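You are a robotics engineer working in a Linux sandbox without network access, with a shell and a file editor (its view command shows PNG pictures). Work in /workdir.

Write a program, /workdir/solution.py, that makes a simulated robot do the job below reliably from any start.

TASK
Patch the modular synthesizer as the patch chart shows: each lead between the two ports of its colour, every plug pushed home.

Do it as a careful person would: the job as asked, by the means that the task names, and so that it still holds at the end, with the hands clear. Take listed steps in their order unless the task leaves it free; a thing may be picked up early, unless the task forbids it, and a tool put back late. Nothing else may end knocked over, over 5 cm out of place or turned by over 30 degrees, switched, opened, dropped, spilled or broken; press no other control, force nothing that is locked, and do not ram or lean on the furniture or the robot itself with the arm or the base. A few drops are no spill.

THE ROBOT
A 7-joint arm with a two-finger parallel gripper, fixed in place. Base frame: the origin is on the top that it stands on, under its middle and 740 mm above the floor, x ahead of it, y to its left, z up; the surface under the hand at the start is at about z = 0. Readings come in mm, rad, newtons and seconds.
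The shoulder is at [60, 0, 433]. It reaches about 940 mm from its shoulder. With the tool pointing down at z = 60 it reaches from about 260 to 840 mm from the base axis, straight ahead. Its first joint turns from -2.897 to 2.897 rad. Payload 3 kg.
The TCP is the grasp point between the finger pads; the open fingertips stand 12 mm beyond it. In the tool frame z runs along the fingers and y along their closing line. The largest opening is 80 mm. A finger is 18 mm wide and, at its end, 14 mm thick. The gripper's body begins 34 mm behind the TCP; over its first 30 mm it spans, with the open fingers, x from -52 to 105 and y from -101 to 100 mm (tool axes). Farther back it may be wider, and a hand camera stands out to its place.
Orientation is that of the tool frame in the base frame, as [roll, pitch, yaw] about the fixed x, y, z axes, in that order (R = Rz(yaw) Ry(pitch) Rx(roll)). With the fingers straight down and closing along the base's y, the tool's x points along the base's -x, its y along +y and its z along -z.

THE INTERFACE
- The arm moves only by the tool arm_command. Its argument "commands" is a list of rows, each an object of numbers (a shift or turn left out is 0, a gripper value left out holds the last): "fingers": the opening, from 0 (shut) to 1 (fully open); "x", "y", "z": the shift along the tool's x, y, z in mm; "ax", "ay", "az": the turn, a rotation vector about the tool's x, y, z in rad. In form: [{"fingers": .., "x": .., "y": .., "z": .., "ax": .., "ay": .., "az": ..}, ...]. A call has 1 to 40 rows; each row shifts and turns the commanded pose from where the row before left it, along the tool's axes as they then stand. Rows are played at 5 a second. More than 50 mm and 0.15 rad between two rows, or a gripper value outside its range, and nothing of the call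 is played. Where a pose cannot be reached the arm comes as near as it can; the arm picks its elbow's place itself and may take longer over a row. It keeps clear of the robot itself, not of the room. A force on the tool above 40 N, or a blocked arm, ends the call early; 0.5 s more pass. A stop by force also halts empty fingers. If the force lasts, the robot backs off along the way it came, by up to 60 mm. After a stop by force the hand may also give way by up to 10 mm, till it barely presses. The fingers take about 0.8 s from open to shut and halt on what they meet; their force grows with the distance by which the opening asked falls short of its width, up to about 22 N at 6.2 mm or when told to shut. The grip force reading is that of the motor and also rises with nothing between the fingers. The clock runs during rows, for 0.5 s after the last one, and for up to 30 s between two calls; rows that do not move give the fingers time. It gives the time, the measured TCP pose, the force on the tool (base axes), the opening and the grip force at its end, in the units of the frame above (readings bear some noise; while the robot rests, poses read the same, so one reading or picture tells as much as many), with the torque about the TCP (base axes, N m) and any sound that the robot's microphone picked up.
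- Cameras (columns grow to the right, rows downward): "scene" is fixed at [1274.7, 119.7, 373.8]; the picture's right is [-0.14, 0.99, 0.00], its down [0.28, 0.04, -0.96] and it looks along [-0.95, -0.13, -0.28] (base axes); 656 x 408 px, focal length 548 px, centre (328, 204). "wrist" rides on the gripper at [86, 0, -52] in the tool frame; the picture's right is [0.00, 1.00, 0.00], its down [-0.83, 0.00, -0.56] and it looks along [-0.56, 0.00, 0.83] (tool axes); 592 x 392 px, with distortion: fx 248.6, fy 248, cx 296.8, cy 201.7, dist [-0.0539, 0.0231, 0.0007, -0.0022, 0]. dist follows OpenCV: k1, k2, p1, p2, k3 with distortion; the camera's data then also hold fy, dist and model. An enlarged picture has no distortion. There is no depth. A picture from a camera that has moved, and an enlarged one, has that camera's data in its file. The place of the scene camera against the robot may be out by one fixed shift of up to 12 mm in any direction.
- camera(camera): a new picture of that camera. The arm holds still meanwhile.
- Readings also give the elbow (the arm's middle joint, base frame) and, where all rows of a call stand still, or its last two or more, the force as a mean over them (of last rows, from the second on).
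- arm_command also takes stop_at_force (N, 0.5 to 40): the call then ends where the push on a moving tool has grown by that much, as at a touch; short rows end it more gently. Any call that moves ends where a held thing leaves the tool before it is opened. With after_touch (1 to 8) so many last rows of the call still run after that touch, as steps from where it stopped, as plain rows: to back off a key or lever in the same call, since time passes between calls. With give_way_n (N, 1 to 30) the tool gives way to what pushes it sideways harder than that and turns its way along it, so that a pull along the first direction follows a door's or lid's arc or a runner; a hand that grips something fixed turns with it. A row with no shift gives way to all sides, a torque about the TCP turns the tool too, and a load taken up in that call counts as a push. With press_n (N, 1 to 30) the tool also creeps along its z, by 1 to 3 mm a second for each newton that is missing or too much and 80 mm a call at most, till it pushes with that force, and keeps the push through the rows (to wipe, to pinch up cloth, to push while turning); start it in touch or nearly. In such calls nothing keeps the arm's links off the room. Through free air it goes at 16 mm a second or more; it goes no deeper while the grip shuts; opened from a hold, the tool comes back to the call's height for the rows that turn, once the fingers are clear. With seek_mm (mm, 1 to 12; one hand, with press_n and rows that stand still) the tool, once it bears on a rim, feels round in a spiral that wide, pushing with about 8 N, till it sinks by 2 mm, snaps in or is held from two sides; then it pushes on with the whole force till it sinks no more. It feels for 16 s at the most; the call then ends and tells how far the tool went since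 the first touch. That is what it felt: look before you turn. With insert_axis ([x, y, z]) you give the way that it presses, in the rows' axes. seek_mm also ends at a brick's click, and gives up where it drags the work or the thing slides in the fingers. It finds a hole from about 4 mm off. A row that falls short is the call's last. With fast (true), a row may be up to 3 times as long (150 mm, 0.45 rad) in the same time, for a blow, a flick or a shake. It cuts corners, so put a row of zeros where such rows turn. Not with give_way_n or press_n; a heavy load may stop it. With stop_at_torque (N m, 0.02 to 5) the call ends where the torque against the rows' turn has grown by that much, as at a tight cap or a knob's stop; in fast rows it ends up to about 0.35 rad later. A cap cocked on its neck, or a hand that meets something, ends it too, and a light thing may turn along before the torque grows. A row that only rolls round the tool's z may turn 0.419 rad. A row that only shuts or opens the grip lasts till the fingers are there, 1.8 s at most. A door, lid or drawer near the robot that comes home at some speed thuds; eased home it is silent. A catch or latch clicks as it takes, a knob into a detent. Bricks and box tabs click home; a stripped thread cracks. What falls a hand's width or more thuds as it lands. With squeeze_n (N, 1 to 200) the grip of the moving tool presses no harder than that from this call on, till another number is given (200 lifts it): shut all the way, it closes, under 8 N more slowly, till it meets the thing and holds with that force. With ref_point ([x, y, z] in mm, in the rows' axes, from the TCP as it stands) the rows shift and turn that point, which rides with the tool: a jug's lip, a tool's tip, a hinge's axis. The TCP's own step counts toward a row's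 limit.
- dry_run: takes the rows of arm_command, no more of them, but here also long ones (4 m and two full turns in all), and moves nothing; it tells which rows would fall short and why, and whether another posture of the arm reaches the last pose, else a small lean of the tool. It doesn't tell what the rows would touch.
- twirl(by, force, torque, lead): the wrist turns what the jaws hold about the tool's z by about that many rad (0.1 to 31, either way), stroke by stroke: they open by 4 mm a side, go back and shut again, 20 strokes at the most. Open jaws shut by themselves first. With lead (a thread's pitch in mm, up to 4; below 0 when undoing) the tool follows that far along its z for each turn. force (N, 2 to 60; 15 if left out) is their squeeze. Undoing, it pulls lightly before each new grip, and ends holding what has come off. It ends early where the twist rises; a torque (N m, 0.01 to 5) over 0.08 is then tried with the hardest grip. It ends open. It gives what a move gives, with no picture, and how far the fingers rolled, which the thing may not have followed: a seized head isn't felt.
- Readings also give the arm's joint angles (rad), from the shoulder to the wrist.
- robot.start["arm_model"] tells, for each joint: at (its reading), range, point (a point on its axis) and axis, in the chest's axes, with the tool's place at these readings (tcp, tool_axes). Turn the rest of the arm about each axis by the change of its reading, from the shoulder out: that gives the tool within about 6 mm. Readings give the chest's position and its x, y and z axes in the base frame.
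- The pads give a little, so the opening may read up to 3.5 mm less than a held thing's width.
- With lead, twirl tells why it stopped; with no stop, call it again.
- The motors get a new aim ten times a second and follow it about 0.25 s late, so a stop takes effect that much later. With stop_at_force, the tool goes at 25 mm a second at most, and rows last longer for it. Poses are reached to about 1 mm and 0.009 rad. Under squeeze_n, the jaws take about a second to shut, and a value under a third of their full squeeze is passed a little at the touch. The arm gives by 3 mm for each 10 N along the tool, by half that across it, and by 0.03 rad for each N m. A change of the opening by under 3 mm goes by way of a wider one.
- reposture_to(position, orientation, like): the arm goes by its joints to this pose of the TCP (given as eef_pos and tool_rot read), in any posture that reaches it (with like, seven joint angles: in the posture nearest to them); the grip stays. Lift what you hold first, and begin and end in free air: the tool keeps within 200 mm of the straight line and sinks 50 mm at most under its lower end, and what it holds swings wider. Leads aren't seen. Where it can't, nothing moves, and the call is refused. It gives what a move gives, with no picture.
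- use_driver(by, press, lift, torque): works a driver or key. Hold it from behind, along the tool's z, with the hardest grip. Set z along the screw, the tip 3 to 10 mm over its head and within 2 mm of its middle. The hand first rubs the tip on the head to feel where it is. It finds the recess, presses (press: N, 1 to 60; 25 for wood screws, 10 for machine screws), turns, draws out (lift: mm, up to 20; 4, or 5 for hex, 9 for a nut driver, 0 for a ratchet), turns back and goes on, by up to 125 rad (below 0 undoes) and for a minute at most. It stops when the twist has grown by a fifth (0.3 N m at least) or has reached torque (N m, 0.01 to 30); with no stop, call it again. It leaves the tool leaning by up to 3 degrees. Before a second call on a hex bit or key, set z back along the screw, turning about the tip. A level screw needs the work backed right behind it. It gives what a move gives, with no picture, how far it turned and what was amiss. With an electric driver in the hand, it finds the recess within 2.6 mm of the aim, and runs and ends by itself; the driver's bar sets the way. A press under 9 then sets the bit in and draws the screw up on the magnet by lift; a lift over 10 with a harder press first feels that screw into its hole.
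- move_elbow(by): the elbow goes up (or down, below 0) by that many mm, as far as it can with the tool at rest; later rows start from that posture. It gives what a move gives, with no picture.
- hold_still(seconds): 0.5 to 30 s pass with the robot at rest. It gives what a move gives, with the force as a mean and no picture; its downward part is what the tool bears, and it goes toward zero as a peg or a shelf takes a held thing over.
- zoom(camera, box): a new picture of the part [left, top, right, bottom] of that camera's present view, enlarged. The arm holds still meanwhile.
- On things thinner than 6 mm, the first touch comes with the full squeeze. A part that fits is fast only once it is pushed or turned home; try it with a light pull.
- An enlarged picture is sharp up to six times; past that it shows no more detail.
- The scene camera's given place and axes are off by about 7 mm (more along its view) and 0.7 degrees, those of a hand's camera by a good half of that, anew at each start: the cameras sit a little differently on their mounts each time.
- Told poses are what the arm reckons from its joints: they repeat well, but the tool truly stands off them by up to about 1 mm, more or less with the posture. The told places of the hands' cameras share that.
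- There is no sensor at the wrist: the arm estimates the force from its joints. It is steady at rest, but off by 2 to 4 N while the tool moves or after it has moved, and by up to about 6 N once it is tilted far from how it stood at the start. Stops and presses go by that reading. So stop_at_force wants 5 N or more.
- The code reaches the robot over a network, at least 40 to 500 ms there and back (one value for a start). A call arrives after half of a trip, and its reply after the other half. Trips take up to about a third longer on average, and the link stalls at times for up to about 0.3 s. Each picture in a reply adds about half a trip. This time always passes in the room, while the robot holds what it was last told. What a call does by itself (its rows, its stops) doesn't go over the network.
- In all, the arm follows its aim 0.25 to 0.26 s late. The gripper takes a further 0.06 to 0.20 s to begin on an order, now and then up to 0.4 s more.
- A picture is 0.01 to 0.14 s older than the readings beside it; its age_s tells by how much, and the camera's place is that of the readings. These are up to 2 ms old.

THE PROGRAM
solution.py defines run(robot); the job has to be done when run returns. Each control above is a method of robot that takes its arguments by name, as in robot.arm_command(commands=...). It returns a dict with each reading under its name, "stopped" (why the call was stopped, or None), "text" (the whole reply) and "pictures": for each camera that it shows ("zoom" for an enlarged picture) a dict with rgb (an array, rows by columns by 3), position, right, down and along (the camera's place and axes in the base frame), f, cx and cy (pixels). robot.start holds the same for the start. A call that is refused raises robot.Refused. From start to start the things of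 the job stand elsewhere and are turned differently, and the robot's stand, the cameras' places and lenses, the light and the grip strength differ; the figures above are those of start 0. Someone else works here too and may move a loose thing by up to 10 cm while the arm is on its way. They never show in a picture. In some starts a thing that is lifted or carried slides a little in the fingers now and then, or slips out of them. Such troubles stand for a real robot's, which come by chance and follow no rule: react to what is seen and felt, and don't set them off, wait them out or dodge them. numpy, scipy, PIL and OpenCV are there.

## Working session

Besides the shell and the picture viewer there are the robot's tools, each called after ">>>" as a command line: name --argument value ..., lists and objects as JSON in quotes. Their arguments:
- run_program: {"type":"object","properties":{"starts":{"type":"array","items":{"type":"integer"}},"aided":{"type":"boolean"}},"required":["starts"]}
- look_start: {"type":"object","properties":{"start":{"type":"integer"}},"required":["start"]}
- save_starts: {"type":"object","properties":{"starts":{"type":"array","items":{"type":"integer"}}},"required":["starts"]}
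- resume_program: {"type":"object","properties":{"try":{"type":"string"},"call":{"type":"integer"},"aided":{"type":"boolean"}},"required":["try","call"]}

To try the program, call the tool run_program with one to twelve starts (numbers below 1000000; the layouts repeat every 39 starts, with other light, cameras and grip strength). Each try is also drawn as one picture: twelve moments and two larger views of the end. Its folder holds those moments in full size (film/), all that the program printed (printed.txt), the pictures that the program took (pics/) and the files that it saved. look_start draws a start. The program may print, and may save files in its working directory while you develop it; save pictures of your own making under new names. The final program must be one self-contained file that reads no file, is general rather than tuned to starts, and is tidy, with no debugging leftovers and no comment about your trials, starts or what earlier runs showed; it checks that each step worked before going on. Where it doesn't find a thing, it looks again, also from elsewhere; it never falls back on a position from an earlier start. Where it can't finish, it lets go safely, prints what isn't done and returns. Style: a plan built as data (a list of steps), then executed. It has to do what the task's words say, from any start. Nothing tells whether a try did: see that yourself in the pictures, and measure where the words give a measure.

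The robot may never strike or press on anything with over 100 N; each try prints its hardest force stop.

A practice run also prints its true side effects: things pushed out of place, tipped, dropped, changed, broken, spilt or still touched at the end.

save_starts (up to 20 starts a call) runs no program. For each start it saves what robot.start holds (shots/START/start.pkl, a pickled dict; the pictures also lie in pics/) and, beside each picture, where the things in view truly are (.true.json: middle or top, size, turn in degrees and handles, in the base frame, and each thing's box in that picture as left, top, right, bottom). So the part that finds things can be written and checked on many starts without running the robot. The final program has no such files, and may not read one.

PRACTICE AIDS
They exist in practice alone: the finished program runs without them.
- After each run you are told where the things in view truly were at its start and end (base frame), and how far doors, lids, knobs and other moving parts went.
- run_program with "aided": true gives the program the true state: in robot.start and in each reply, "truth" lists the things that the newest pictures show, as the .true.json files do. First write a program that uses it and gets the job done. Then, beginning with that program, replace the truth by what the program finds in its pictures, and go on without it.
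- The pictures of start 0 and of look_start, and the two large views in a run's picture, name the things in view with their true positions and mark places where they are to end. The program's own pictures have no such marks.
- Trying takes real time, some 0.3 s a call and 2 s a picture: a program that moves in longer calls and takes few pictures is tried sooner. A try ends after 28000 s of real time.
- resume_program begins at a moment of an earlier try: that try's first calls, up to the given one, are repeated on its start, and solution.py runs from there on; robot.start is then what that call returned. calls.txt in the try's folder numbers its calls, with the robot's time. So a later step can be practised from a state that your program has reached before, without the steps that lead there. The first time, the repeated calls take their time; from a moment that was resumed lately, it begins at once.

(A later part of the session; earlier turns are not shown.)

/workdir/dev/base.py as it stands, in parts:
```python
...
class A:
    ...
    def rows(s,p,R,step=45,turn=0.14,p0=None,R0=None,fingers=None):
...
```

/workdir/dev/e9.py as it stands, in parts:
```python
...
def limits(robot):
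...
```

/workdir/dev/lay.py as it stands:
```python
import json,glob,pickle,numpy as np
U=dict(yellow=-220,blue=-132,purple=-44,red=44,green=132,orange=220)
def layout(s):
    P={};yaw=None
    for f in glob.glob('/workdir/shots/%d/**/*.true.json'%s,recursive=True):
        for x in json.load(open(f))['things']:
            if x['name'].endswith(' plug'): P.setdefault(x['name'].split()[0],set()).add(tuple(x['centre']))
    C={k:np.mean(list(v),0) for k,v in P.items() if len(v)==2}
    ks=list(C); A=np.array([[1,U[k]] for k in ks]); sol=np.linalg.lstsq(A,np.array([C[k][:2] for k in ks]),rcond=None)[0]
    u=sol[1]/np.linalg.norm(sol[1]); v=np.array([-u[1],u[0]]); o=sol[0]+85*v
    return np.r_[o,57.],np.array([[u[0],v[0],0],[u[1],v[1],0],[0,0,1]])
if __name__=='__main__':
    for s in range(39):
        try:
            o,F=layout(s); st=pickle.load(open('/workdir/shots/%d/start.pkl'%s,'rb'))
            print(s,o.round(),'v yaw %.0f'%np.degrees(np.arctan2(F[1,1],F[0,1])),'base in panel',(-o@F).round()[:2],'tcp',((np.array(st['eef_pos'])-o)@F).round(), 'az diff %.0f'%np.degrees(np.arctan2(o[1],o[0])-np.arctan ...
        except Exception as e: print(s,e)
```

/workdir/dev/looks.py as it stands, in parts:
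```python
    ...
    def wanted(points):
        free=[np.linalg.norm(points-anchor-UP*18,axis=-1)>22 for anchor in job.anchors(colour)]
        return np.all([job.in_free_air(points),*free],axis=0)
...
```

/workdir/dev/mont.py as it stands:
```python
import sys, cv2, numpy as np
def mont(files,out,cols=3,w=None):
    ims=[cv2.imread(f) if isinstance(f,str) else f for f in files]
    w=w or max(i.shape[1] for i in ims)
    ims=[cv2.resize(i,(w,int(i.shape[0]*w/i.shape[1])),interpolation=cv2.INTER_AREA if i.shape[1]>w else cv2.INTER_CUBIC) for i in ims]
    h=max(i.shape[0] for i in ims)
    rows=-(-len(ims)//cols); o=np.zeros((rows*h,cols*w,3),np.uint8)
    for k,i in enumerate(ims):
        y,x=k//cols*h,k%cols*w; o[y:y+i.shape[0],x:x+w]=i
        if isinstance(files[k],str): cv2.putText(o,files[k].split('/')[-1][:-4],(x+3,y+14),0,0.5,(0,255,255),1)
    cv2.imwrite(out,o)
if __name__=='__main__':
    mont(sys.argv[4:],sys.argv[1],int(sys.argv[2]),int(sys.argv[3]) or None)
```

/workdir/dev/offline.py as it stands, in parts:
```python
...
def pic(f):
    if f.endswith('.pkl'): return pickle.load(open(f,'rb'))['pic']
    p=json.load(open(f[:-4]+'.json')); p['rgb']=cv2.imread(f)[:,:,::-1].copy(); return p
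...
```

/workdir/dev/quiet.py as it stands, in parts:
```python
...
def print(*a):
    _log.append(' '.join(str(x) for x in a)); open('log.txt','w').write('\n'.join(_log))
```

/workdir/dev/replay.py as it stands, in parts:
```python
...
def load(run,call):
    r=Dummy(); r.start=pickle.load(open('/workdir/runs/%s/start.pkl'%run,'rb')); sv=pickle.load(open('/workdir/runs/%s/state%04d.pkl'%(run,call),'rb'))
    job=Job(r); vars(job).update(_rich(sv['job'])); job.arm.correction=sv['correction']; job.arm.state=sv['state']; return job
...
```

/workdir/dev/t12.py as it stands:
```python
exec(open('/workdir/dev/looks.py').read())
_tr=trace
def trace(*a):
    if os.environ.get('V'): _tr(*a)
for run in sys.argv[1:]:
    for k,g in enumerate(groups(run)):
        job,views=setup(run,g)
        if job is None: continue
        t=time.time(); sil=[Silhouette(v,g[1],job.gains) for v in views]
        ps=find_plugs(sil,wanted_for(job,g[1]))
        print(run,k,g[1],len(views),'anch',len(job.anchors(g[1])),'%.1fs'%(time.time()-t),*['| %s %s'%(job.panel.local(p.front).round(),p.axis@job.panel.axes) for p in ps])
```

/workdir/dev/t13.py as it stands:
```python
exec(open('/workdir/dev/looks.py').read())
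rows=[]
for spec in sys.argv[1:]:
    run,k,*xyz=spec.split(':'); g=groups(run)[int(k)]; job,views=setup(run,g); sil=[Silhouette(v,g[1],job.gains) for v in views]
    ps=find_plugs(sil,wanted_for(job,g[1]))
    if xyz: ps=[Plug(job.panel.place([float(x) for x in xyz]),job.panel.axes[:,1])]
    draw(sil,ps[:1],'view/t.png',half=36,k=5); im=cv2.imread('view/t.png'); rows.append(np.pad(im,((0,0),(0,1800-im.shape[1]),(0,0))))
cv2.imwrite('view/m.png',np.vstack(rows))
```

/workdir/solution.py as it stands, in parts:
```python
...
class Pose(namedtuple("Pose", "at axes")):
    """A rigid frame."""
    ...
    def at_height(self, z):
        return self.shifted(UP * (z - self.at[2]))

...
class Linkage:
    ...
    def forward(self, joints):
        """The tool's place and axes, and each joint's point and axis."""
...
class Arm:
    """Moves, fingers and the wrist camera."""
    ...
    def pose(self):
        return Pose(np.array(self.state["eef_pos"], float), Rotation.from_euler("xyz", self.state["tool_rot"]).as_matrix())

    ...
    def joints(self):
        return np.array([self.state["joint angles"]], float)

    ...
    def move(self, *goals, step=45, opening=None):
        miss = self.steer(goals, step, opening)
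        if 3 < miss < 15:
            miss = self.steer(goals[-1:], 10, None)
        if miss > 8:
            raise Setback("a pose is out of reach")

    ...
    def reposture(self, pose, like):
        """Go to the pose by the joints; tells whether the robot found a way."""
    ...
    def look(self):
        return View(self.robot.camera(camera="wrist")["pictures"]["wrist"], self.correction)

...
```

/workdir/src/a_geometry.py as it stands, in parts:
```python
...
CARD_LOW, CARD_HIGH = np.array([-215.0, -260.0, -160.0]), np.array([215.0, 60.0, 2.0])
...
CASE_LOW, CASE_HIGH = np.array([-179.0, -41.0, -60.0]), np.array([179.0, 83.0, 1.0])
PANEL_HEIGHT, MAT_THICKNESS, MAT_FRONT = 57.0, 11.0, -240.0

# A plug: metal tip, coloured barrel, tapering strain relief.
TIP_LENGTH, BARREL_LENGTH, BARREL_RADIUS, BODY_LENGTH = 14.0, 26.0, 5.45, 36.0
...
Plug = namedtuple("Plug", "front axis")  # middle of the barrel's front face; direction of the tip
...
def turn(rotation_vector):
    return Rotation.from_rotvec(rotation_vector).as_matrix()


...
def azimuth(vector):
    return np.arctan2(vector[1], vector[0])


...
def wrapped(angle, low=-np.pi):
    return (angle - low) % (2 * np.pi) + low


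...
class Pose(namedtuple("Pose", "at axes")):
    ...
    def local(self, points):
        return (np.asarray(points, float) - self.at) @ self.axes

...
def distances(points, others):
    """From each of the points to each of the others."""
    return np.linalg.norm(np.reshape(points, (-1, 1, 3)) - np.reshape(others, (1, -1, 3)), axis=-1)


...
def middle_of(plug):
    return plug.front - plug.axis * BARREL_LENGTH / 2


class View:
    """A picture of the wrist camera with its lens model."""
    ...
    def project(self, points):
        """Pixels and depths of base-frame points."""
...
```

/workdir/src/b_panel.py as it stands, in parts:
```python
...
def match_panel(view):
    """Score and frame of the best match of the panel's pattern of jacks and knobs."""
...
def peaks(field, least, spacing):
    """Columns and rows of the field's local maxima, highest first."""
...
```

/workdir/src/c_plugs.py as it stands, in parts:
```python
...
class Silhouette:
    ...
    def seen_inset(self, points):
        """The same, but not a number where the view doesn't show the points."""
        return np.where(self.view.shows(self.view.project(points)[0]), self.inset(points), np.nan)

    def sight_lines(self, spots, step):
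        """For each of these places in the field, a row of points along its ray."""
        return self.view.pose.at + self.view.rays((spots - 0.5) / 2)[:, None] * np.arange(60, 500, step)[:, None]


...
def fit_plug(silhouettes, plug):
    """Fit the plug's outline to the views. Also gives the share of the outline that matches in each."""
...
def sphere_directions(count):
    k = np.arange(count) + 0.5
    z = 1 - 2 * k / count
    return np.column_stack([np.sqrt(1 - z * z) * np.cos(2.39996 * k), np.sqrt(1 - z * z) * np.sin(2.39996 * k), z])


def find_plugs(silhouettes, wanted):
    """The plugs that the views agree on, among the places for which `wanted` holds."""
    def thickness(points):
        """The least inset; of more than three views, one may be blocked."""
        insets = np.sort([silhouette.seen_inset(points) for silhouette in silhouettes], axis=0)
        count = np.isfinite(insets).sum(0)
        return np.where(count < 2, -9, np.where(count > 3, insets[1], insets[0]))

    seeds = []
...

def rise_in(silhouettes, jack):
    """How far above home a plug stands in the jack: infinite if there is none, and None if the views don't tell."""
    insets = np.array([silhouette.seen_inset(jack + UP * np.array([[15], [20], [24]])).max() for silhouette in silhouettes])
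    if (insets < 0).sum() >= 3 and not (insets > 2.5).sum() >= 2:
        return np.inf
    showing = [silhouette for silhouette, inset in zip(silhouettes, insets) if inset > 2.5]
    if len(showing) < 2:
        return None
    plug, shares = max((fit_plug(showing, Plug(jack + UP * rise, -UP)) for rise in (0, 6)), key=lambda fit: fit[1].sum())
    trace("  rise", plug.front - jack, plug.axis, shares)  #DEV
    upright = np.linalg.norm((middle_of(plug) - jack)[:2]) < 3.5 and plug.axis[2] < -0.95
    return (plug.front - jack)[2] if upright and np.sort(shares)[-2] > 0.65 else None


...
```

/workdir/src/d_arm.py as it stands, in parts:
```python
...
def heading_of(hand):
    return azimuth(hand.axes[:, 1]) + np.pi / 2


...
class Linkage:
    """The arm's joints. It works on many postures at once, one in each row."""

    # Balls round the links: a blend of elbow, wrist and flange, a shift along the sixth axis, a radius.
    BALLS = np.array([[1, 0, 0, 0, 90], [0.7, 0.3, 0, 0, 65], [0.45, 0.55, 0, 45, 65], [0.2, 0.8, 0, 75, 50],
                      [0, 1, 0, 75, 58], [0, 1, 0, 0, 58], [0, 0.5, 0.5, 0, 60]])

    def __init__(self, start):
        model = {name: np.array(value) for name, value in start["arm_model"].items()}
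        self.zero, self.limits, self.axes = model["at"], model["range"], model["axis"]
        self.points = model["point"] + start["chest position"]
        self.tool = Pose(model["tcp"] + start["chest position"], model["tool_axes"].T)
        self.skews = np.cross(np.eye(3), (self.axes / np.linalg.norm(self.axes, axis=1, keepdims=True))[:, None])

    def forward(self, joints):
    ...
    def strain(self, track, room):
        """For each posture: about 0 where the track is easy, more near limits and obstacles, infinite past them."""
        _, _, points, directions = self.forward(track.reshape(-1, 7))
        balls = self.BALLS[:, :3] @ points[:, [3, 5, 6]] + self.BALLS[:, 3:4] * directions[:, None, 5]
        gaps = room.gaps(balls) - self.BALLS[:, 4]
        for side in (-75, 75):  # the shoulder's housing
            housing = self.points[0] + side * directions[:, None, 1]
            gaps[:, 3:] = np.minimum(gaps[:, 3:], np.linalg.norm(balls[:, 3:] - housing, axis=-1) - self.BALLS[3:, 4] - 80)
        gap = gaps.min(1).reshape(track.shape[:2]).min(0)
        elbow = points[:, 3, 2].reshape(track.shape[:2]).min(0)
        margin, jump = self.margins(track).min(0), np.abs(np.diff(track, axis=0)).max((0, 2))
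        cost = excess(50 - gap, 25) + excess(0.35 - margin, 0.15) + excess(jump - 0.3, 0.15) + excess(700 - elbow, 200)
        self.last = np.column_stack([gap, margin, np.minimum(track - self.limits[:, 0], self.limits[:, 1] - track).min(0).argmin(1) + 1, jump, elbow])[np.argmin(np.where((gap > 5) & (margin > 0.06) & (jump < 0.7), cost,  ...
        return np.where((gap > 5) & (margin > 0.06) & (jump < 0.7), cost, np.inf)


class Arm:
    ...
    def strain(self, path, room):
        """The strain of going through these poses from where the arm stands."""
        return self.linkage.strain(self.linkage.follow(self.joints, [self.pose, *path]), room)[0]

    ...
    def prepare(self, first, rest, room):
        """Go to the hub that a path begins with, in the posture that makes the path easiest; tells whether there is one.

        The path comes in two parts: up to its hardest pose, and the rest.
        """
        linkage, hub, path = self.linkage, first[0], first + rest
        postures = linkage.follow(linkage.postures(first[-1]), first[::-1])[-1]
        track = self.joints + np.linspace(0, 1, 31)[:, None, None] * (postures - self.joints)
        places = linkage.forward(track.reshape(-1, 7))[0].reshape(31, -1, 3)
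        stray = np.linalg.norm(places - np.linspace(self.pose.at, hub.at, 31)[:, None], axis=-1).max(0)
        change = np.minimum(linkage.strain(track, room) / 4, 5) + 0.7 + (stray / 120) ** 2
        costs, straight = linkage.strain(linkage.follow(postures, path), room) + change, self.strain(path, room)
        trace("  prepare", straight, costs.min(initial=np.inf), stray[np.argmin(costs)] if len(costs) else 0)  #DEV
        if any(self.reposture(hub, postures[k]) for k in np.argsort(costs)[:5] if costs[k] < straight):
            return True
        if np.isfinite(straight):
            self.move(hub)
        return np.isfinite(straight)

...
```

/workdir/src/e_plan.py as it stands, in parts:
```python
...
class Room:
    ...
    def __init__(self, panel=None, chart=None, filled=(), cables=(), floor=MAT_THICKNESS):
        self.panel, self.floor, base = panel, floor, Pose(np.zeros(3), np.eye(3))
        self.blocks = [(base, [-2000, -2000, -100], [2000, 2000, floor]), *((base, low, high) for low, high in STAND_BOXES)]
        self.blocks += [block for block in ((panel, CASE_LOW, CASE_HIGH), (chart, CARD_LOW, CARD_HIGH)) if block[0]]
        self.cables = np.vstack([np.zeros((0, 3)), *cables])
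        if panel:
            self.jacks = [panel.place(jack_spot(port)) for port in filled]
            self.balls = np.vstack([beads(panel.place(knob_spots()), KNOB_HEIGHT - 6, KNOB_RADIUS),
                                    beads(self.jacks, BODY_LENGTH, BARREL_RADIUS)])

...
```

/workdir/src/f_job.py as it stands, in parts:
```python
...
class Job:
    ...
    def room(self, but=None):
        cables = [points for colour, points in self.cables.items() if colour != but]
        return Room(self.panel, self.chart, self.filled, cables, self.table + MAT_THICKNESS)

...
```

>>> run_program --starts '[13]' --aided true

```text
start 13: the program ran to its end; ended at 5 s after 2 calls; force stops 0; side effects: none; picture: runs/020_start13/film.png
truly, at the start (base frame, mm): red patch lead middle [211.0, 433.0, 14.0]; red plug middle [285.0, 393.0, 17.0], turned -134.0 degrees; red plug middle [254.0, 361.0, 17.0], turned -134.0 degrees; yellow patch lead middle [395.0, 623.0, 14.0]; yellow plug middle [468.0, 583.0, 17.0], turned -134.0 degrees; yellow plug middle [437.0, 551.0, 17.0], turned -134.0 degrees; green patch lead middle [150.0, 370.0, 14.0]; green plug middle [223.0, 329.0, 17.0], turned -134.0 degrees; green plug middle [193.0, 298.0, 17.0], turned -134.0 degrees; blue patch lead middle [334.0, 560.0, 14.0]; blue plug middle [407.0, 519.0, 17.0], turned -134.0 degrees; blue plug middle [376.0, 488.0, 17.0], turned -134.0 degrees; orange patch lead middle [89.0, 306.0, 14.0]; orange plug middle [162.0, 266.0, 17.0], turned -134.0 degrees; orange plug middle [132.0, 234.0, 17.0], turned -134.0 degrees; purple patch lead middle [272.0, 496.0, 14.0]
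truly, at the end (base frame, mm): red patch lead middle [211.0, 433.0, 14.0]; red plug middle [285.0, 393.0, 17.0], turned -134.0 degrees; red plug middle [254.0, 361.0, 17.0], turned -134.0 degrees; yellow patch lead middle [395.0, 623.0, 14.0]; yellow plug middle [468.0, 583.0, 17.0], turned -134.0 degrees; yellow plug middle [437.0, 551.0, 17.0], turned -134.0 degrees; green patch lead middle [150.0, 370.0, 14.0]; green plug middle [223.0, 329.0, 17.0], turned -134.0 degrees; green plug middle [193.0, 298.0, 17.0], turned -134.0 degrees; blue patch lead middle [334.0, 560.0, 14.0]; blue plug middle [407.0, 519.0, 17.0], turned -134.0 degrees; blue plug middle [376.0, 488.0, 17.0], turned -134.0 degrees; orange patch lead middle [89.0, 306.0, 14.0]; orange plug middle [162.0, 266.0, 17.0], turned -134.0 degrees; orange plug middle [132.0, 234.0, 17.0], turned -134.0 degrees; purple patch lead middle [272.0, 496.0, 14.0]
bearing 0.8464827188846688 [[ 0.91 -0.28  0.05  2.61  0.02  0.81  0.94]]
a move was stopped (stopped in row 1: the arm was blocked (forearm on something outside); the commanded pose is now the measured one) [[ 1.98 -0.52 -1.03  2.58 -0.57  0.94  1.39]] [300.4 338.8 348.1]
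```

```bash
cd /workdir; cat > dev/e10.py <<'E'
def trace(*a): pass
def run(robot):
    arm=Arm(robot); L=arm.linkage; np.set_printoptions(precision=2,suppress=True); rng=np.random.default_rng(0)
    try:
        arm.move(arm.pose.at_height(400),opening=80); q0=arm.joints[0]; print(L.limits.T)
        for target in ((130,-350,800),(600,-200,1000),(500,500,1400)):
            q=np.tile(q0,(20000,1)); q[:,4:]=rng.uniform(L.limits[4:,0]+.2,L.limits[4:,1]-.2,(20000,3)); at,ax,_,_=L.forward(q)
            eye=at+ax@arm.mount.at; d=np.array(target)-eye; d/=np.linalg.norm(d,axis=1)[:,None]
            s=((ax@arm.mount.axes[:,2])*d).sum(1)-0.02*np.abs(q-arm.joints).sum(1)-(at[:,2]<380)-(np.linalg.norm(at[:,:2],axis=1)<380)
            for k in np.argsort(-s)[:4]:
                if arm.reposture(Pose(at[k],ax[k]),q[k]): arm.look(); print(s[k],arm.joints); break
    except Setback as e: print(e,arm.joints,arm.pose.at)
E
cat src/[a-e]_*.py dev/e10.py | grep -v '#DEV$' > solution.py
```

```text
(no output)
```

>>> run_program --starts '[13]' --aided true

```text
start 13: the program ran to its end; ended at 18 s after 7 calls; force stops 0; side effects: none; picture: runs/021_start13/film.png
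truly, at the start (base frame, mm): red patch lead middle [211.0, 433.0, 14.0]; red plug middle [285.0, 393.0, 17.0], turned -134.0 degrees; red plug middle [254.0, 361.0, 17.0], turned -134.0 degrees; yellow patch lead middle [395.0, 623.0, 14.0]; yellow plug middle [468.0, 583.0, 17.0], turned -134.0 degrees; yellow plug middle [437.0, 551.0, 17.0], turned -134.0 degrees; green patch lead middle [150.0, 370.0, 14.0]; green plug middle [223.0, 329.0, 17.0], turned -134.0 degrees; green plug middle [193.0, 298.0, 17.0], turned -134.0 degrees; blue patch lead middle [334.0, 560.0, 14.0]; blue plug middle [407.0, 519.0, 17.0], turned -134.0 degrees; blue plug middle [376.0, 488.0, 17.0], turned -134.0 degrees; orange patch lead middle [89.0, 306.0, 14.0]; orange plug middle [162.0, 266.0, 17.0], turned -134.0 degrees; orange plug middle [132.0, 234.0, 17.0], turned -134.0 degrees; purple patch lead middle [272.0, 496.0, 14.0]
truly, at the end (base frame, mm): red patch lead middle [211.0, 433.0, 14.0]; red plug middle [285.0, 393.0, 17.0], turned -134.0 degrees; red plug middle [254.0, 361.0, 17.0], turned -134.0 degrees; yellow patch lead middle [395.0, 623.0, 14.0]; yellow plug middle [468.0, 583.0, 17.0], turned -134.0 degrees; yellow plug middle [437.0, 551.0, 17.0], turned -134.0 degrees; green patch lead middle [150.0, 370.0, 14.0]; green plug middle [223.0, 329.0, 17.0], turned -134.0 degrees; green plug middle [193.0, 298.0, 17.0], turned -134.0 degrees; blue patch lead middle [334.0, 560.0, 14.0]; blue plug middle [407.0, 519.0, 17.0], turned -134.0 degrees; blue plug middle [376.0, 488.0, 17.0], turned -134.0 degrees; orange patch lead middle [89.0, 306.0, 14.0]; orange plug middle [162.0, 266.0, 17.0], turned -134.0 degrees; orange plug middle [132.0, 234.0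, 17.0], turned -134.0 degrees; purple patch lead middle [272.0, 496.0, 14.0]
[[-2.86 -1.73 -2.86  0.1  -2.86 -0.58 -3.65]
 [ 2.86  1.73  2.86  3.04  2.86  3.12  2.08]]
0.8577848171670104 [[ 0.87 -0.37  0.08  2.54 -1.55  2.38 -2.46]]
0.9724941329137502 [[ 0.83 -0.37  0.12  2.54 -2.18  2.01 -2.26]]
0.915138300607826 [[ 0.86 -0.37  0.09  2.54 -2.63  1.99  1.37]]
```

```bash
cd /workdir; python3 dev/mont.py view/m.png 3 640 $(ls runs/021_start13/pics/*_wrist.png | tail -n +2)
```

```text
(no output)
```

View /workdir/view/m.png

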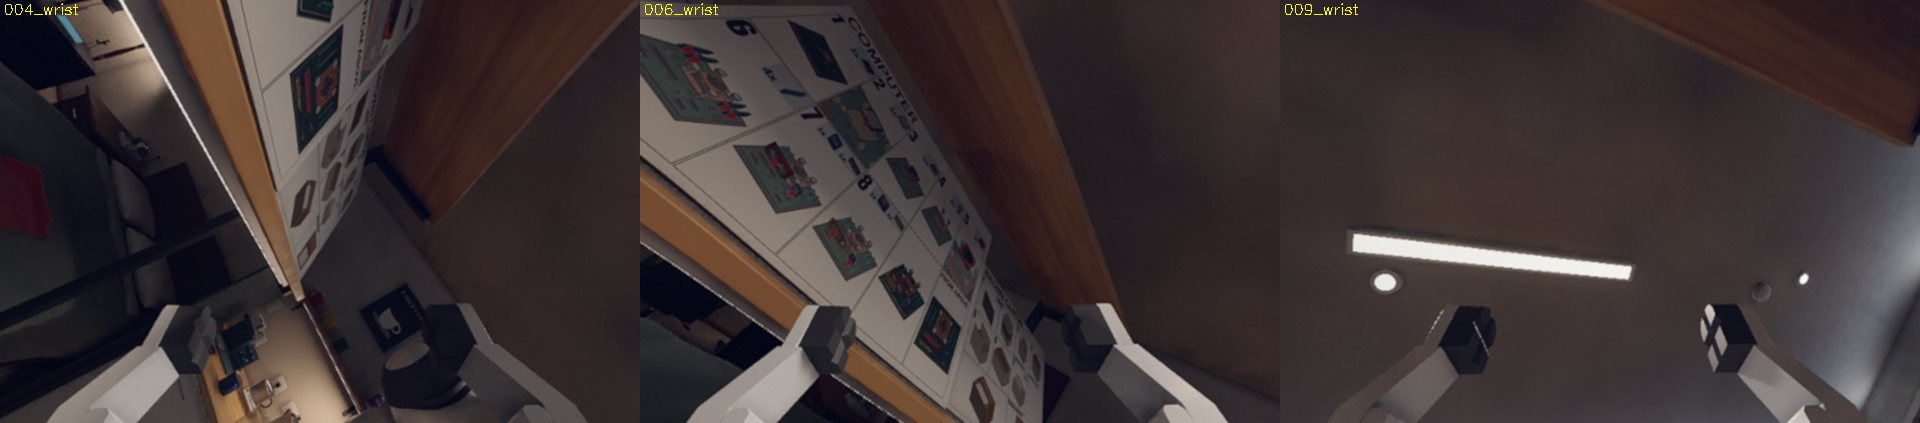

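```bash
cd /workdir; python3 - <<'E'
exec(open('/workdir/dev/offline.py').read())
o,F=layout(13); P=Pose(o,F); rows=[]
for n in ('004','006','009'):
    v=View(pic('runs/021_start13/pics/%s_wrist.png'%n)); print(n,P.local(v.pose.at),v.pose.axes[:,2]@F)
    # virtual upright pinhole looking along +v, pitched up 20 deg
    f=300; x,y=np.meshgrid(np.arange(-450,450),np.arange(-350,350)); d=np.stack([x/f,1+0*x,-y/f],-1)@turn([0.45,0,0]).T@F.T
    px,dep=v.project(v.pose.at+d*1000); px[dep<50]=-9; im=cv2.remap(v.rgb,px[...,0].astype(np.float32),px[...,1].astype(np.float32),cv2.INTER_CUBIC)
    rows.append((255*(im[:,:,::-1]/255)**0.6).astype(np.uint8))
cv2.imwrite('view/m.png',np.hstack(rows[:2]))
E
```

```text
004 [ 82.08 187.36 600.8 ] [0.9  0.37 0.22]
006 [-27.11  75.13 659.7 ] [0.46 0.79 0.4 ]
009 [ 54.   117.22 643.1 ] [-0.34 -0.17  0.93]
```

View /workdir/view/m.png

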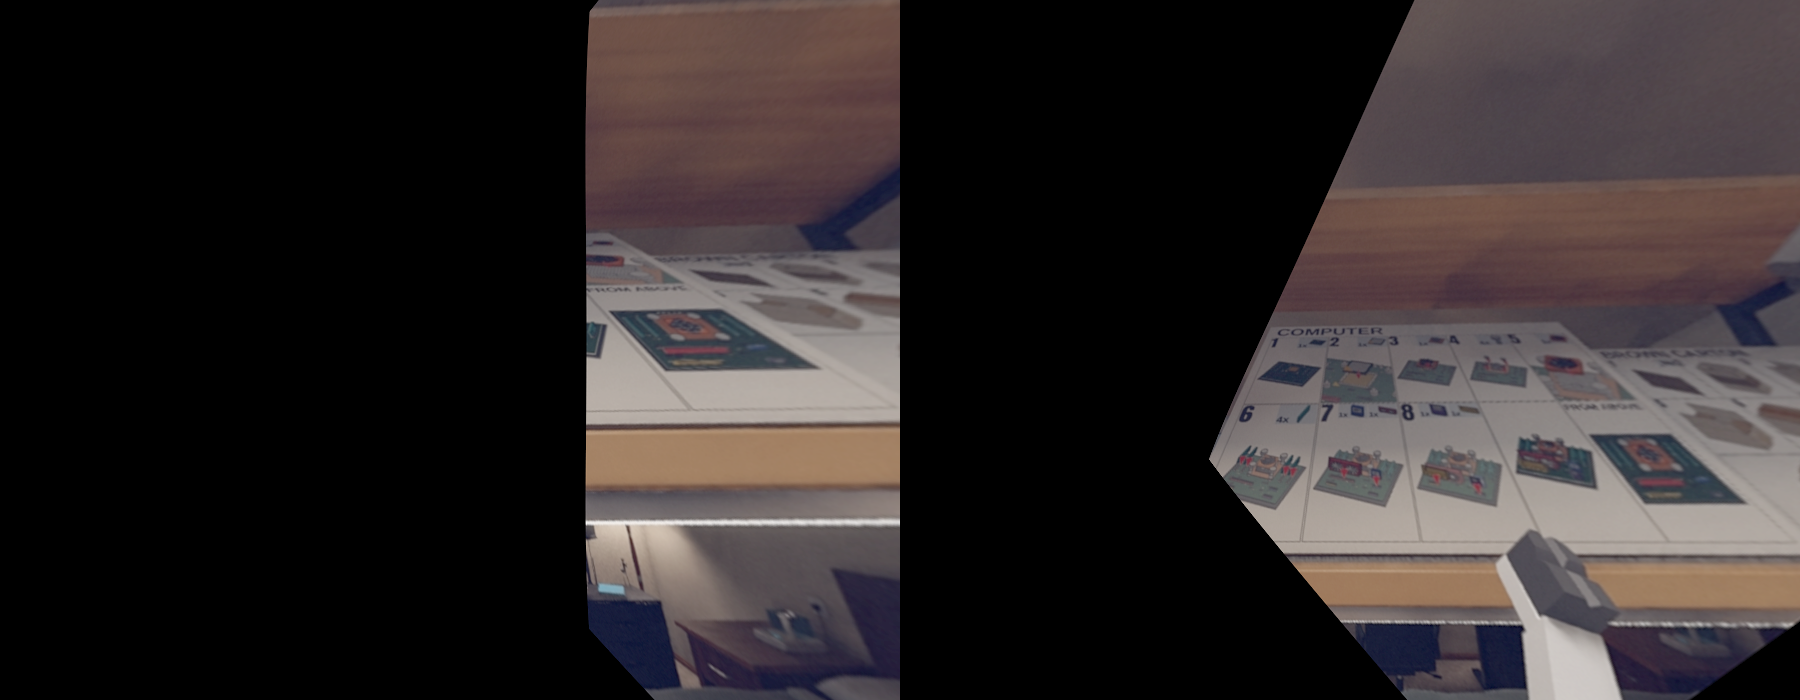

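```bash
cd /workdir; python3 - <<'E'
exec(open('/workdir/dev/offline.py').read())
o,F=layout(13); P=Pose(o,F); st=pickle.load(open('shots/13/start.pkl','rb')); L=Linkage(st)
for q in ([1.98,-0.52,-1.03,2.58,-0.57,0.94,1.39],[-0.78,0.44,1.97,2.48,-0.53,0.92,-1.51],[-0.34,0.65,1.95,2.54,-0.76,1.86,-0.03],[-0.29,0.72,1.92,2.52,-0.78,1.9,0.01]):
    at,ax,p,d=L.forward(np.array([q])); print('j3',P.local(p[0,2]),'j4',P.local(p[0,3]),'axis4',d[0,3]@F,'j5',P.local(p[0,4]))
for s in range(39):
    st=pickle.load(open('shots/%d/start.pkl'%s,'rb')); o,F=layout(s); P=Pose(o,F); L=Linkage(st); q=np.array([st['joint angles']]); at,ax,p,d=L.forward(q)
    sc=match_panel(View(st['pictures']['wrist']))
    print(s,'tcp',P.local(at[0]).round(),'j4',P.local(p[0,3]).round(),'db %.0f'%np.degrees(wrapped(azimuth(o)-azimuth(at[0]))),'hd %.0f'%np.degrees(wrapped(heading_of(Pose(at[0],ax[0]))-azimuth(at[0])-np.pi)),'w %.2f'%sc[0],sc[1] and P.local(sc[1].at)[:2].round())
E
```

```text
j3 [521.01 170.93 650.46] j4 [441.53 164.04 671.6 ] axis4 [ 0.19 -0.88  0.43] j5 [123.71  12.29 497.8 ]
j3 [462.45 160.54 662.14] j4 [386.06 132.46 675.82] axis4 [ 0.38 -0.84  0.39] j5 [106.05 -77.26 497.34]
j3 [381.48 200.02 627.8 ] j4 [321.81 146.11 646.31] axis4 [ 0.64 -0.52  0.56] j5 [ 183.1  -188.86  495.33]
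j3 [365.01 211.06 613.8 ] j4 [305.91 156.58 632.45] axis4 [ 0.63 -0.47  0.62] j5 [ 177.64 -189.97  499.4 ]
0 tcp [ 32. 193. 257.] j4 [359. -56. 688.] db 21 hd 34 w 0.86 [ 3. -2.]
1 tcp [  90. -122.  306.] j4 [ 525. -125.  697.] db -15 hd 42 w 0.71 [ 2. -6.]
2 tcp [ 228. -347.  308.] j4 [487.   8. 692.] db -54 hd -47 w 0.85 [-14.   8.]
3 tcp [  27. -179.  315.] j4 [438. -27. 699.] db -21 hd 64 w 0.45 [ -52. -625.]
4 tcp [ -27. -168.  316.] j4 [-460. -106.  702.] db 19 hd 8 w 0.84 [-3. -1.]
5 tcp [ 150. -425.  262.] j4 [382. -83. 690.] db -52 hd -51 w 0.62 [ -2. -12.]
6 tcp [  7.  72. 241.] j4 [397.  44. 698.] db 8 hd 9 w 0.68 [1. 5.]
7 tcp [ 41. 153. 250.] j4 [432.  69. 696.] db 18 hd 19 w 0.87 [ 1. -4.]
8 tcp [ 119. -422.  215.] j4 [ 384. -163.  695.] db -52 hd -39 w 0.46 [-173.   14.]
9 tcp [-203. -405.  272.] j4 [-421.  -51.  696.] db 52 hd 52 w 0.79 [ 7. -6.]
10 tcp [ 16.   6. 230.] j4 [-360.  -91.  692.] db -0 hd -13 w 0.74 [6. 3.]
11 tcp [-146. -444.  249.] j4 [-410. -146.  697.] db 55 hd 44 w 0.47 [111.  12.]
12 tcp [  4. 161. 271.] j4 [408.  68. 696.] db 18 hd 18 w 0.73 [2. 4.]
13 tcp [ 50. -37. 214.] j4 [411.  17. 699.] db -4 hd -49 w 0.76 [-1.  0.]
14 tcp [ 67.  76. 219.] j4 [397. -92. 698.] db 11 hd 22 w 0.80 [-1. -0.]
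15 tcp [ 13.  90. 228.] j4 [390.  53. 698.] db 11 hd 10 w 0.77 [-1.  1.]
16 tcp [ 35. 155. 264.] j4 [434.  68. 698.] db 19 hd 18 w 0.85 [-6.  4.]
17 tcp [-21.  -7. 281.] j4 [398. -13. 701.] db -1 hd 1 w 0.71 [7. 4.]
18 tcp [  88. -355.  292.] j4 [396. -58. 695.] db -41 hd -40 w 0.69 [  5. -14.]
19 tcp [ -31. -220.  262.] j4 [-430. -146.  700.] db 26 hd 15 w 0.82 [-2.  2.]
20 tcp [ 89. -74. 242.] j4 [441.  89. 702.] db -11 hd -62 w 0.82 [ 4. -5.]
21 tcp [ -18. -158.  279.] j4 [364.  32. 684.] db -16 hd -67 w 0.85 [5. 6.]
22 tcp [ 178. -378.  220.] j4 [394. -69. 693.] db -50 hd -49 w 0.59 [ 3. -4.]
23 tcp [-43.  12. 231.] j4 [347.  43. 688.] db 1 hd -43 w 0.72 [3. 0.]
24 tcp [  -8. -116.  314.] j4 [425. -53. 701.] db -15 hd -9 w 0.69 [1. 3.]
25 tcp [  21. -151.  238.] j4 [ 406. -119.  700.] db -17 hd -6 w 0.69 [1. 2.]
26 tcp [   1. -212.  301.] j4 [409. -75. 701.] db -24 hd -17 w 0.72 [-53.   0.]
27 tcp [ -3. 109. 210.] j4 [366.  82. 690.] db 12 hd -37 w 0.54 [3. 5.]
28 tcp [  11. -220.  255.] j4 [372. -35. 693.] db -24 hd -23 w 0.73 [-1. -8.]
29 tcp [ -26. -112.  266.] j4 [ 384. -113.  699.] db -13 hd -1 w 0.68 [-64.  -5.]
30 tcp [ 20. 115. 210.] j4 [384.  84. 695.] db 14 hd -36 w 0.56 [2. 0.]
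31 tcp [ 27.  -7. 258.] j4 [427. -31. 702.] db -1 hd 4 w 0.76 [-3.  4.]
32 tcp [ -49. -109.  234.] j4 [335. -24. 688.] db -11 hd -11 w 0.54 [-62.   2.]
33 tcp [  99. -257.  244.] j4 [376.  29. 691.] db -31 hd -41 w 0.81 [-3.  8.]
34 tcp [ 10. -64. 257.] j4 [411. -63. 702.] db -7 hd -0 w 0.71 [-1. 10.]
35 tcp [ 46.  17. 269.] j4 [449. -53. 703.] db 2 hd 47 w 0.67 [-4. -1.]
36 tcp [ -39. -147.  289.] j4 [ 385. -119.  698.] db -16 hd -5 w 0.62 [-109.    1.]
37 tcp [  22. -185.  265.] j4 [410. -63. 702.] db -22 hd -15 w 0.71 [2. 5.]
38 tcp [ 136. -366.  209.] j4 [372. -90. 697.] db -49 hd -3 w 0.33 [-315. -345.]
```

```bash
cd /workdir; cp -r src dev/src_v4; python3 - <<'E'
import re
def sub(f,a,b):
    s=open('src/'+f).read(); assert s.count(a)==1,(f,a,s.count(a)); open('src/'+f,'w').write(s.replace(a,b))
sub('a_geometry.py','''PANEL_HEIGHT, MAT_THICKNESS, MAT_FRONT = 57.0, 11.0, -240.0
''','''PANEL_HEIGHT, MAT_THICKNESS, MAT_FRONT = 57.0, 11.0, -240.0
SHELF_LOW, SHELF_HIGH = np.array([-1500.0, 280.0, 585.0]), np.array([1500.0, 600.0, 1500.0])  # over the bench's back
''')
sub('e_plan.py','''for block in ((panel, CASE_LOW, CASE_HIGH), (chart, CARD_LOW, CARD_HIGH)) if block[0]]''',
'''for block in ((panel, CASE_LOW, CASE_HIGH), (panel, SHELF_LOW, SHELF_HIGH), (chart, CARD_LOW, CARD_HIGH))
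                        if block[0]]''')
sub('d_arm.py','''    # Balls round the links: a blend of elbow, wrist and flange, a shift along the sixth axis, a radius.
    BALLS = np.array([[1, 0, 0, 0, 90], [0.7, 0.3, 0, 0, 65], [0.45, 0.55, 0, 45, 65], [0.2, 0.8, 0, 75, 50],
                      [0, 1, 0, 75, 58], [0, 1, 0, 0, 58], [0, 0.5, 0.5, 0, 60]])
''','''    # Balls round the links: a blend of upper arm, elbow, wrist and flange, shifts along the elbow's and the wrist's axis, a radius.
    BALLS = np.array([[1, 0, 0, 0, 0, 0, 70], [0, 1, 0, 0, -55, 0, 80], [0, 1, 0, 0, 55, 0, 80], [0, 0.7, 0.3, 0, 0, 0, 65],
                      [0, 0.45, 0.55, 0, 0, 45, 65], [0, 0.2, 0.8, 0, 0, 75, 50], [0, 0, 1, 0, 0, 75, 58], [0, 0, 1, 0, 0, 0, 58],
                      [0, 0, 0.5, 0.5, 0, 0, 60]])
''')
sub('d_arm.py','''        balls = self.BALLS[:, :3] @ points[:, [3, 5, 6]] + self.BALLS[:, 3:4] * directions[:, None, 5]
        gaps = room.gaps(balls) - self.BALLS[:, 4]
''','''        balls, radii = self.BALLS[:, :4] @ points[:, [2, 3, 5, 6]] + self.BALLS[:, 4:6] @ directions[:, [3, 5]], self.BALLS[:, 6]
        gaps = room.gaps(balls) - radii
''')
sub('d_arm.py','''gaps[:, 3:] = np.minimum(gaps[:, 3:], np.linalg.norm(balls[:, 3:] - housing, axis=-1) - self.BALLS[3:, 4] - 80)''',
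'''gaps[:, 5:] = np.minimum(gaps[:, 5:], np.linalg.norm(balls[:, 5:] - housing, axis=-1) - radii[5:] - 80)''')
sub('d_arm.py','change = np.minimum(linkage.strain(track, room) / 4, 5) + 0.7','change = linkage.strain(track, room) / 2 + 0.7')

s=open('src/c_plugs.py').read()
a=s.index('def find_plugs('); b=s.index('def rise_in(')
s=s[:a]+'''def thickness_at(points, silhouettes):
    """The least and the greatest inset of each point, in three views or more; of more than three, one may be misleading."""
    insets = np.sort([silhouette.seen_inset(points) for silhouette in silhouettes], axis=0)
    count = np.isfinite(insets).sum(0)
    least = np.where(count > 3, insets[1], insets[0])
    greatest = np.take_along_axis(insets, np.maximum(count - 2, 0)[None], 0)[0]
    return np.where(count < 3, -9, least), greatest


def plug_at(seed, silhouettes, wanted):
    """The plug that fits best round this point, if any fits well."""
    backs = np.array([-6, -3, 0, 3, 7, 13, 19, 23, 30, 35, 42])
    profile = np.array([-3, -3, 0, 2.7, 4.7, 4.7, 4.7, 4.7, 3, 2.4, 1.7])
    axes, shifts = sphere_directions(600), np.arange(4, 24, 3)
    points = seed + axes[:, None, None] * (shifts[:, None] - backs)[..., None]
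    cost = np.abs(np.clip(thickness_at(points, silhouettes)[0], -3, 4.7) - profile).sum(-1)
    fits = []
    for _ in range(4):
        a, s = np.unravel_index(np.argmin(cost), cost.shape)
        cost[axes @ axes[a] > 0.88] = np.inf
        plug, shares = fit_plug(silhouettes, Plug(seed + axes[a] * shifts[s], axes[a]))
        trace("  cand", seed, plug.front, plug.axis, shares)  #DEV
        if np.sort(shares)[-3:].mean() > 0.74 and wanted(plug.front - np.outer([-8, 0, BARREL_LENGTH], plug.axis)).all():
            fits.append((shares.sum(), plug))
    return max(fits, key=lambda fit: fit[0])[1] if fits else None


def find_plugs(silhouettes, wanted):
    """The plugs that the views agree on, among the places for which `wanted` holds."""
    seeds = []
    for silhouette in silhouettes:
        spots = peaks(np.where(silhouette.field < 25, silhouette.field, 0), 1.8, 10)
        if len(spots):
            points = silhouette.sight_lines(spots, 1.5)
            least, greatest = thickness_at(points, silhouettes)
            thick = np.where(wanted(points) & (greatest < BARREL_RADIUS + 2.5), least, -9)
            seeds += [(t.max(), p[np.argmax(t)]) for t, p in zip(thick, points) if t.max() > 3]
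    plugs, tried = [], []
    for _, seed in sorted(seeds, key=lambda item: -item[0]):
        if len(tried) < 8 and distances(tried, seed).min(initial=99) > 9 and distances([*map(middle_of, plugs)], seed).min(initial=99) > 18:
            tried.append(seed)
            plug = plug_at(seed, silhouettes, wanted)
            if plug and distances([*map(middle_of, plugs)], middle_of(plug)).min(initial=99) > 9:
                plugs.append(plug)
    return plugs


'''+s[b:]
open('src/c_plugs.py','w').write(s)
E
python3 dev/t12.py 018_start0 018_start2 018_start4 018_start6 018_start10 018_start13 | sed 's/  */ /g; s/018_start//'
```

```text
0 0 purple 4 anch 0 2.8s | [-66. -74. -41.] [0. 1. 0.01] | [-22. -74. -41.] [-0. 1. 0.01]
0 1 purple 3 anch 1 1.8s | [ 109. -137. -38.] [-0.52 -0.6 -0.61]
2 0 purple 5 anch 0 3.9s | [-22. -74. -41.] [-0. 1. 0.02] | [-66. -74. -41.] [0. 1. 0.01]
2 1 purple 4 anch 0 3.1s | [-66. -74. -41.] [0. 1. 0.02] | [-22. -74. -42.] [-0. 1. 0.]
2 2 purple 6 anch 0 10.8s | [-22. -74. -41.] [-0.01 1. 0.01] | [-66. -74. -41.] [-0. 1. 0.01]
2 3 purple 4 anch 0 3.5s | [-66. -74. -41.] [-0.01 1. 0.01] | [-22. -74. -40.] [0. 1. 0.03]
2 4 purple 6 anch 0 13.0s
2 5 purple 4 anch 0 6.2s | [ -7. -59. -41.] [-0.06 0.99 -0.09] | [ -68. -122. -41.] [-1. -0.01 0.02]
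4 0 purple 5 anch 0 4.0s | [-66. -74. -41.] [-0. 1. 0.02] | [-22. -74. -41.] [-0. 1. 0.01]
4 1 purple 4 anch 0 2.5s | [-66. -74. -41.] [-0. 1. 0.02] | [-22. -74. -41.] [-0. 1. -0.]
4 2 purple 4 anch 1 2.1s | [ 104. -128. -38.] [-0.56 -0.51 -0.65]
4 3 orange 4 anch 0 2.0s | [242. -75. -41.] [-0. 1. 0.] | [198. -74. -42.] [ 0.01 1. -0.01]
6 0 purple 5 anch 0 4.3s | [-66. -74. -41.] [-0.01 1. 0. ] | [-22. -74. -40.] [-0.01 1. 0.02]
6 1 purple 4 anch 1 2.4s | [185. -78. -42.] [ 0.07 -0.96 -0.27]
6 2 purple 3 anch 1 1.7s | [184. -79. -40.] [ 0.02 -0.98 -0.2 ]
6 3 purple 3 anch 1 1.9s | [186. -78. -43.] [ 0.08 -0.95 -0.29]
6 4 purple 3 anch 1 1.7s | [186. -78. -42.] [ 0.07 -0.96 -0.27]
10 0 purple 5 anch 0 4.1s | [-22. -74. -41.] [0. 1. 0.02] | [-66. -74. -41.] [-0. 1. -0.]
10 1 purple 4 anch 1 1.0s
10 2 purple 4 anch 1 1.3s
10 3 purple 4 anch 1 1.6s
10 4 purple 3 anch 1 1.2s
10 5 purple 3 anch 1 1.3s
10 6 purple 4 anch 1 3.3s | [ 93. -113. -42.] [ 0.66 0.68 -0.33] | [ 100. -158. -39.] [ 0.99 0.13 -0.09]
10 7 orange 4 anch 0 3.6s | [242. -75. -42.] [ 0.01 1. -0.02] | [198. -75. -42.] [ 0.01 1. -0.03]
10 8 orange 3 anch 1 1.0s | [ 79. -99. -39.] [ 0.55 -0.7 -0.45]
10 9 blue 3 anch 0 2.1s | [-110. -74. -41.] [-0. 1. 0.02] | [-154. -74. -41.] [0. 1. 0.01]
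10 10 blue 4 anch 1 1.4s | [-42. -95. -32.] [-0.3 -0.28 -0.91]
10 11 yellow 3 anch 0 1.5s | [-199. -74. -43.] [-0.01 1. -0.04] | [-243. -74. -44.] [-0.03 1. -0.08]
10 12 yellow 3 anch 0 2.7s | [-241. -75. -40.] [-0. 1. -0.]
13 0 purple 4 anch 0 9.1s | [-66. -74. -40.] [0. 1. 0.02] | [-22. -74. -41.] [-0. 1. 0.02]
13 1 purple 4 anch 0 5.6s | [-66. -74. -41.] [-0.01 1. -0. ] | [-22. -74. -41.] [-0. 1. 0.]
13 2 purple 6 anch 0 11.9s | [-66. -74. -40.] [-0. 1. 0.02] | [-22. -74. -40.] [0. 1. 0.02]
13 3 purple 4 anch 0 2.8s | [-66. -75. -41.] [-0. 1. 0.02] | [-22. -74. -41.] [-0.01 1. -0. ]
13 4 purple 4 anch 1 8.8s | [ 105. -123. -36.] [-0.49 -0.52 -0.7 ]
13 5 purple 4 anch 1 8.7s
13 6 purple 3 anch 1 1.6s | [ 105. -123. -36.] [-0.46 -0.51 -0.72]
13 7 purple 3 anch 1 1.9s | [ 117. -109. -18.] [0.4 0.53 0.75]
13 8 orange 3 anch 0 1.8s | [198. -74. -41.] [-0. 1. 0.02] | [242. -74. -41.] [-0. 1. 0.01]
```

```bash
cd /workdir; python3 dev/t13.py 018_start13:5:110:-117:-28 018_start13:7:110:-117:-28 018_start10:10:-40:-92:-24 | sed 's/  */ /g' | cut -c1-120 | tail -32
```

```text
 cand [ 79.51 223.52 97.87] [ 72.7 226.54 108.32] [-0.52 0.24 0.82] [0. 0.04 0.12 0.29]
 cand [ 79.51 223.52 97.87] [ 83.51 227.53 109.55] [0.3 0.29 0.91] [0. 0. 0.09 0.18]
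 cand [ 79.51 223.52 97.87] [ 66.15 236.86 106.96] [-0.7 0.55 0.45] [0. 0.32 0.36 0.35]
 cand [ 79.51 223.52 97.87] [ 61.19 218.85 97.36] [-0.97 -0.24 -0.04] [0. 0.25 0.23 0.29]
 cand [ 35.97 202.7 63.07] [ 34.76 217.89 74.51] [-0.07 0.79 0.61] [0. 0.47 0.17 0.18]
 cand [ 35.97 202.7 63.07] [ 30.46 207.19 70.23] [-0.58 0.46 0.67] [0. 0.11 0.31 0.54]
 cand [ 35.97 202.7 63.07] [ 24.12 202.16 63.67] [-1. -0.05 -0.03] [0. 0.29 0.35 0.54]
 cand [ 35.97 202.7 63.07] [ 24.93 197.51 57.75] [-0.86 -0.33 -0.39] [0. 0.25 0.36 0.46]
 cand [104.19 223.07 96.95] [ 99.99 227.35 108.95] [-0.27 0.32 0.91] [0. 0.12 0.08 0.45]
 cand [104.19 223.07 96.95] [115.12 225.88 108.27] [0.68 0.18 0.71] [0. 0.08 0.09 0.35]
 cand [104.19 223.07 96.95] [112.93 232.52 106.92] [0.59 0.54 0.6 ] [0. 0.23 0.41 0.33]
 cand [104.19 223.07 96.95] [ 85.83 229.68 108.01] [-0.82 0.28 0.49] [0. 0.11 0.21 0.69]
 cand [ 88.99 222.53 96.59] [ 87.48 226.64 108.84] [-0.11 0.31 0.94] [0. 0.12 0.05 0.09]
 cand [ 88.99 222.53 96.59] [ 71.83 222.15 104.38] [-0.91 -0.03 0.42] [0. 0.07 0.04 0.29]
 cand [ 88.99 222.53 96.59] [ 95.22 227.76 106.7 ] [0.49 0.41 0.77] [0. 0.09 0.09 0.73]
 cand [ 88.99 222.53 96.59] [102.23 221.94 105.43] [ 0.83 -0.04 0.55] [0. 0.08 0.04 0.15]
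 cand [ 55.41 203.73 64.44] [ 33.67 195.74 67.38] [-0.94 -0.33 0.02] [0. 0.11 0.12 0.21]
 cand [ 55.41 203.73 64.44] [ 37.32 209.74 75.91] [-0.83 0.28 0.49] [0. 0.09 0.21 0.38]
 cand [ 55.41 203.73 64.44] [ 49.07 197.94 54.2 ] [-0.44 -0.42 -0.79] [0. 0.09 0.05 0.73]
 cand [ 55.41 203.73 64.44] [ 71.25 217.26 71.48] [0.72 0.62 0.32] [0. 0.27 0.14 0.12]
 cand [409.14 182.73 67.08] [408.83 188.33 78.55] [-0.03 0.44 0.9 ] [0.5 0.18 0.23]
 cand [409.14 182.73 67.08] [402.53 187.08 77.34] [-0.51 0.31 0.8 ] [0.5 1. 0.68]
 cand [409.14 182.73 67.08] [410.55 176.83 45.92] [ 0.06 -0.27 -0.96] [0.23 0.05 0.14]
 cand [409.14 182.73 67.08] [420.5 169.01 54.23] [ 0.52 -0.62 -0.59] [0.09 0. 0.14]
 cand [199.9 357.03 24.18] [197.3 361.47 12.9 ] [-0.15 0.44 -0.89] [0.58 0.59 0.67]
 cand [199.9 357.03 24.18] [200.91 350.35 45.19] [ 0.06 -0.3 0.95] [0.33 0.59 0. ]
 cand [199.9 357.03 24.18] [200.56 341.61 39.13] [ 0.1 -0.66 0.75] [0.88 0.88 0.67]
 cand [199.9 357.03 24.18] [198.67 364.73 17.61] [-0.02 0.8 -0.6 ] [0.58 0.58 0.47]
 cand [465.17 20.97 46.08] [458.71 15.14 26.01] [-0.3 -0.28 -0.91] [1. 1. 1. 1.]
 cand [465.17 20.97 46.08] [469.33 22.05 61.62] [0.26 0.08 0.96] [0.64 0.73 0.64 0.55]
 cand [465.17 20.97 46.08] [457.06 25.7 26.87] [-0.37 0.26 -0.89] [0.27 0.27 0.73 0.45]
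 cand [465.17 20.97 46.08] [471.84 27.81 62.97] [0.32 0.34 0.88] [0.33 0.5 0.59 0.46]
```

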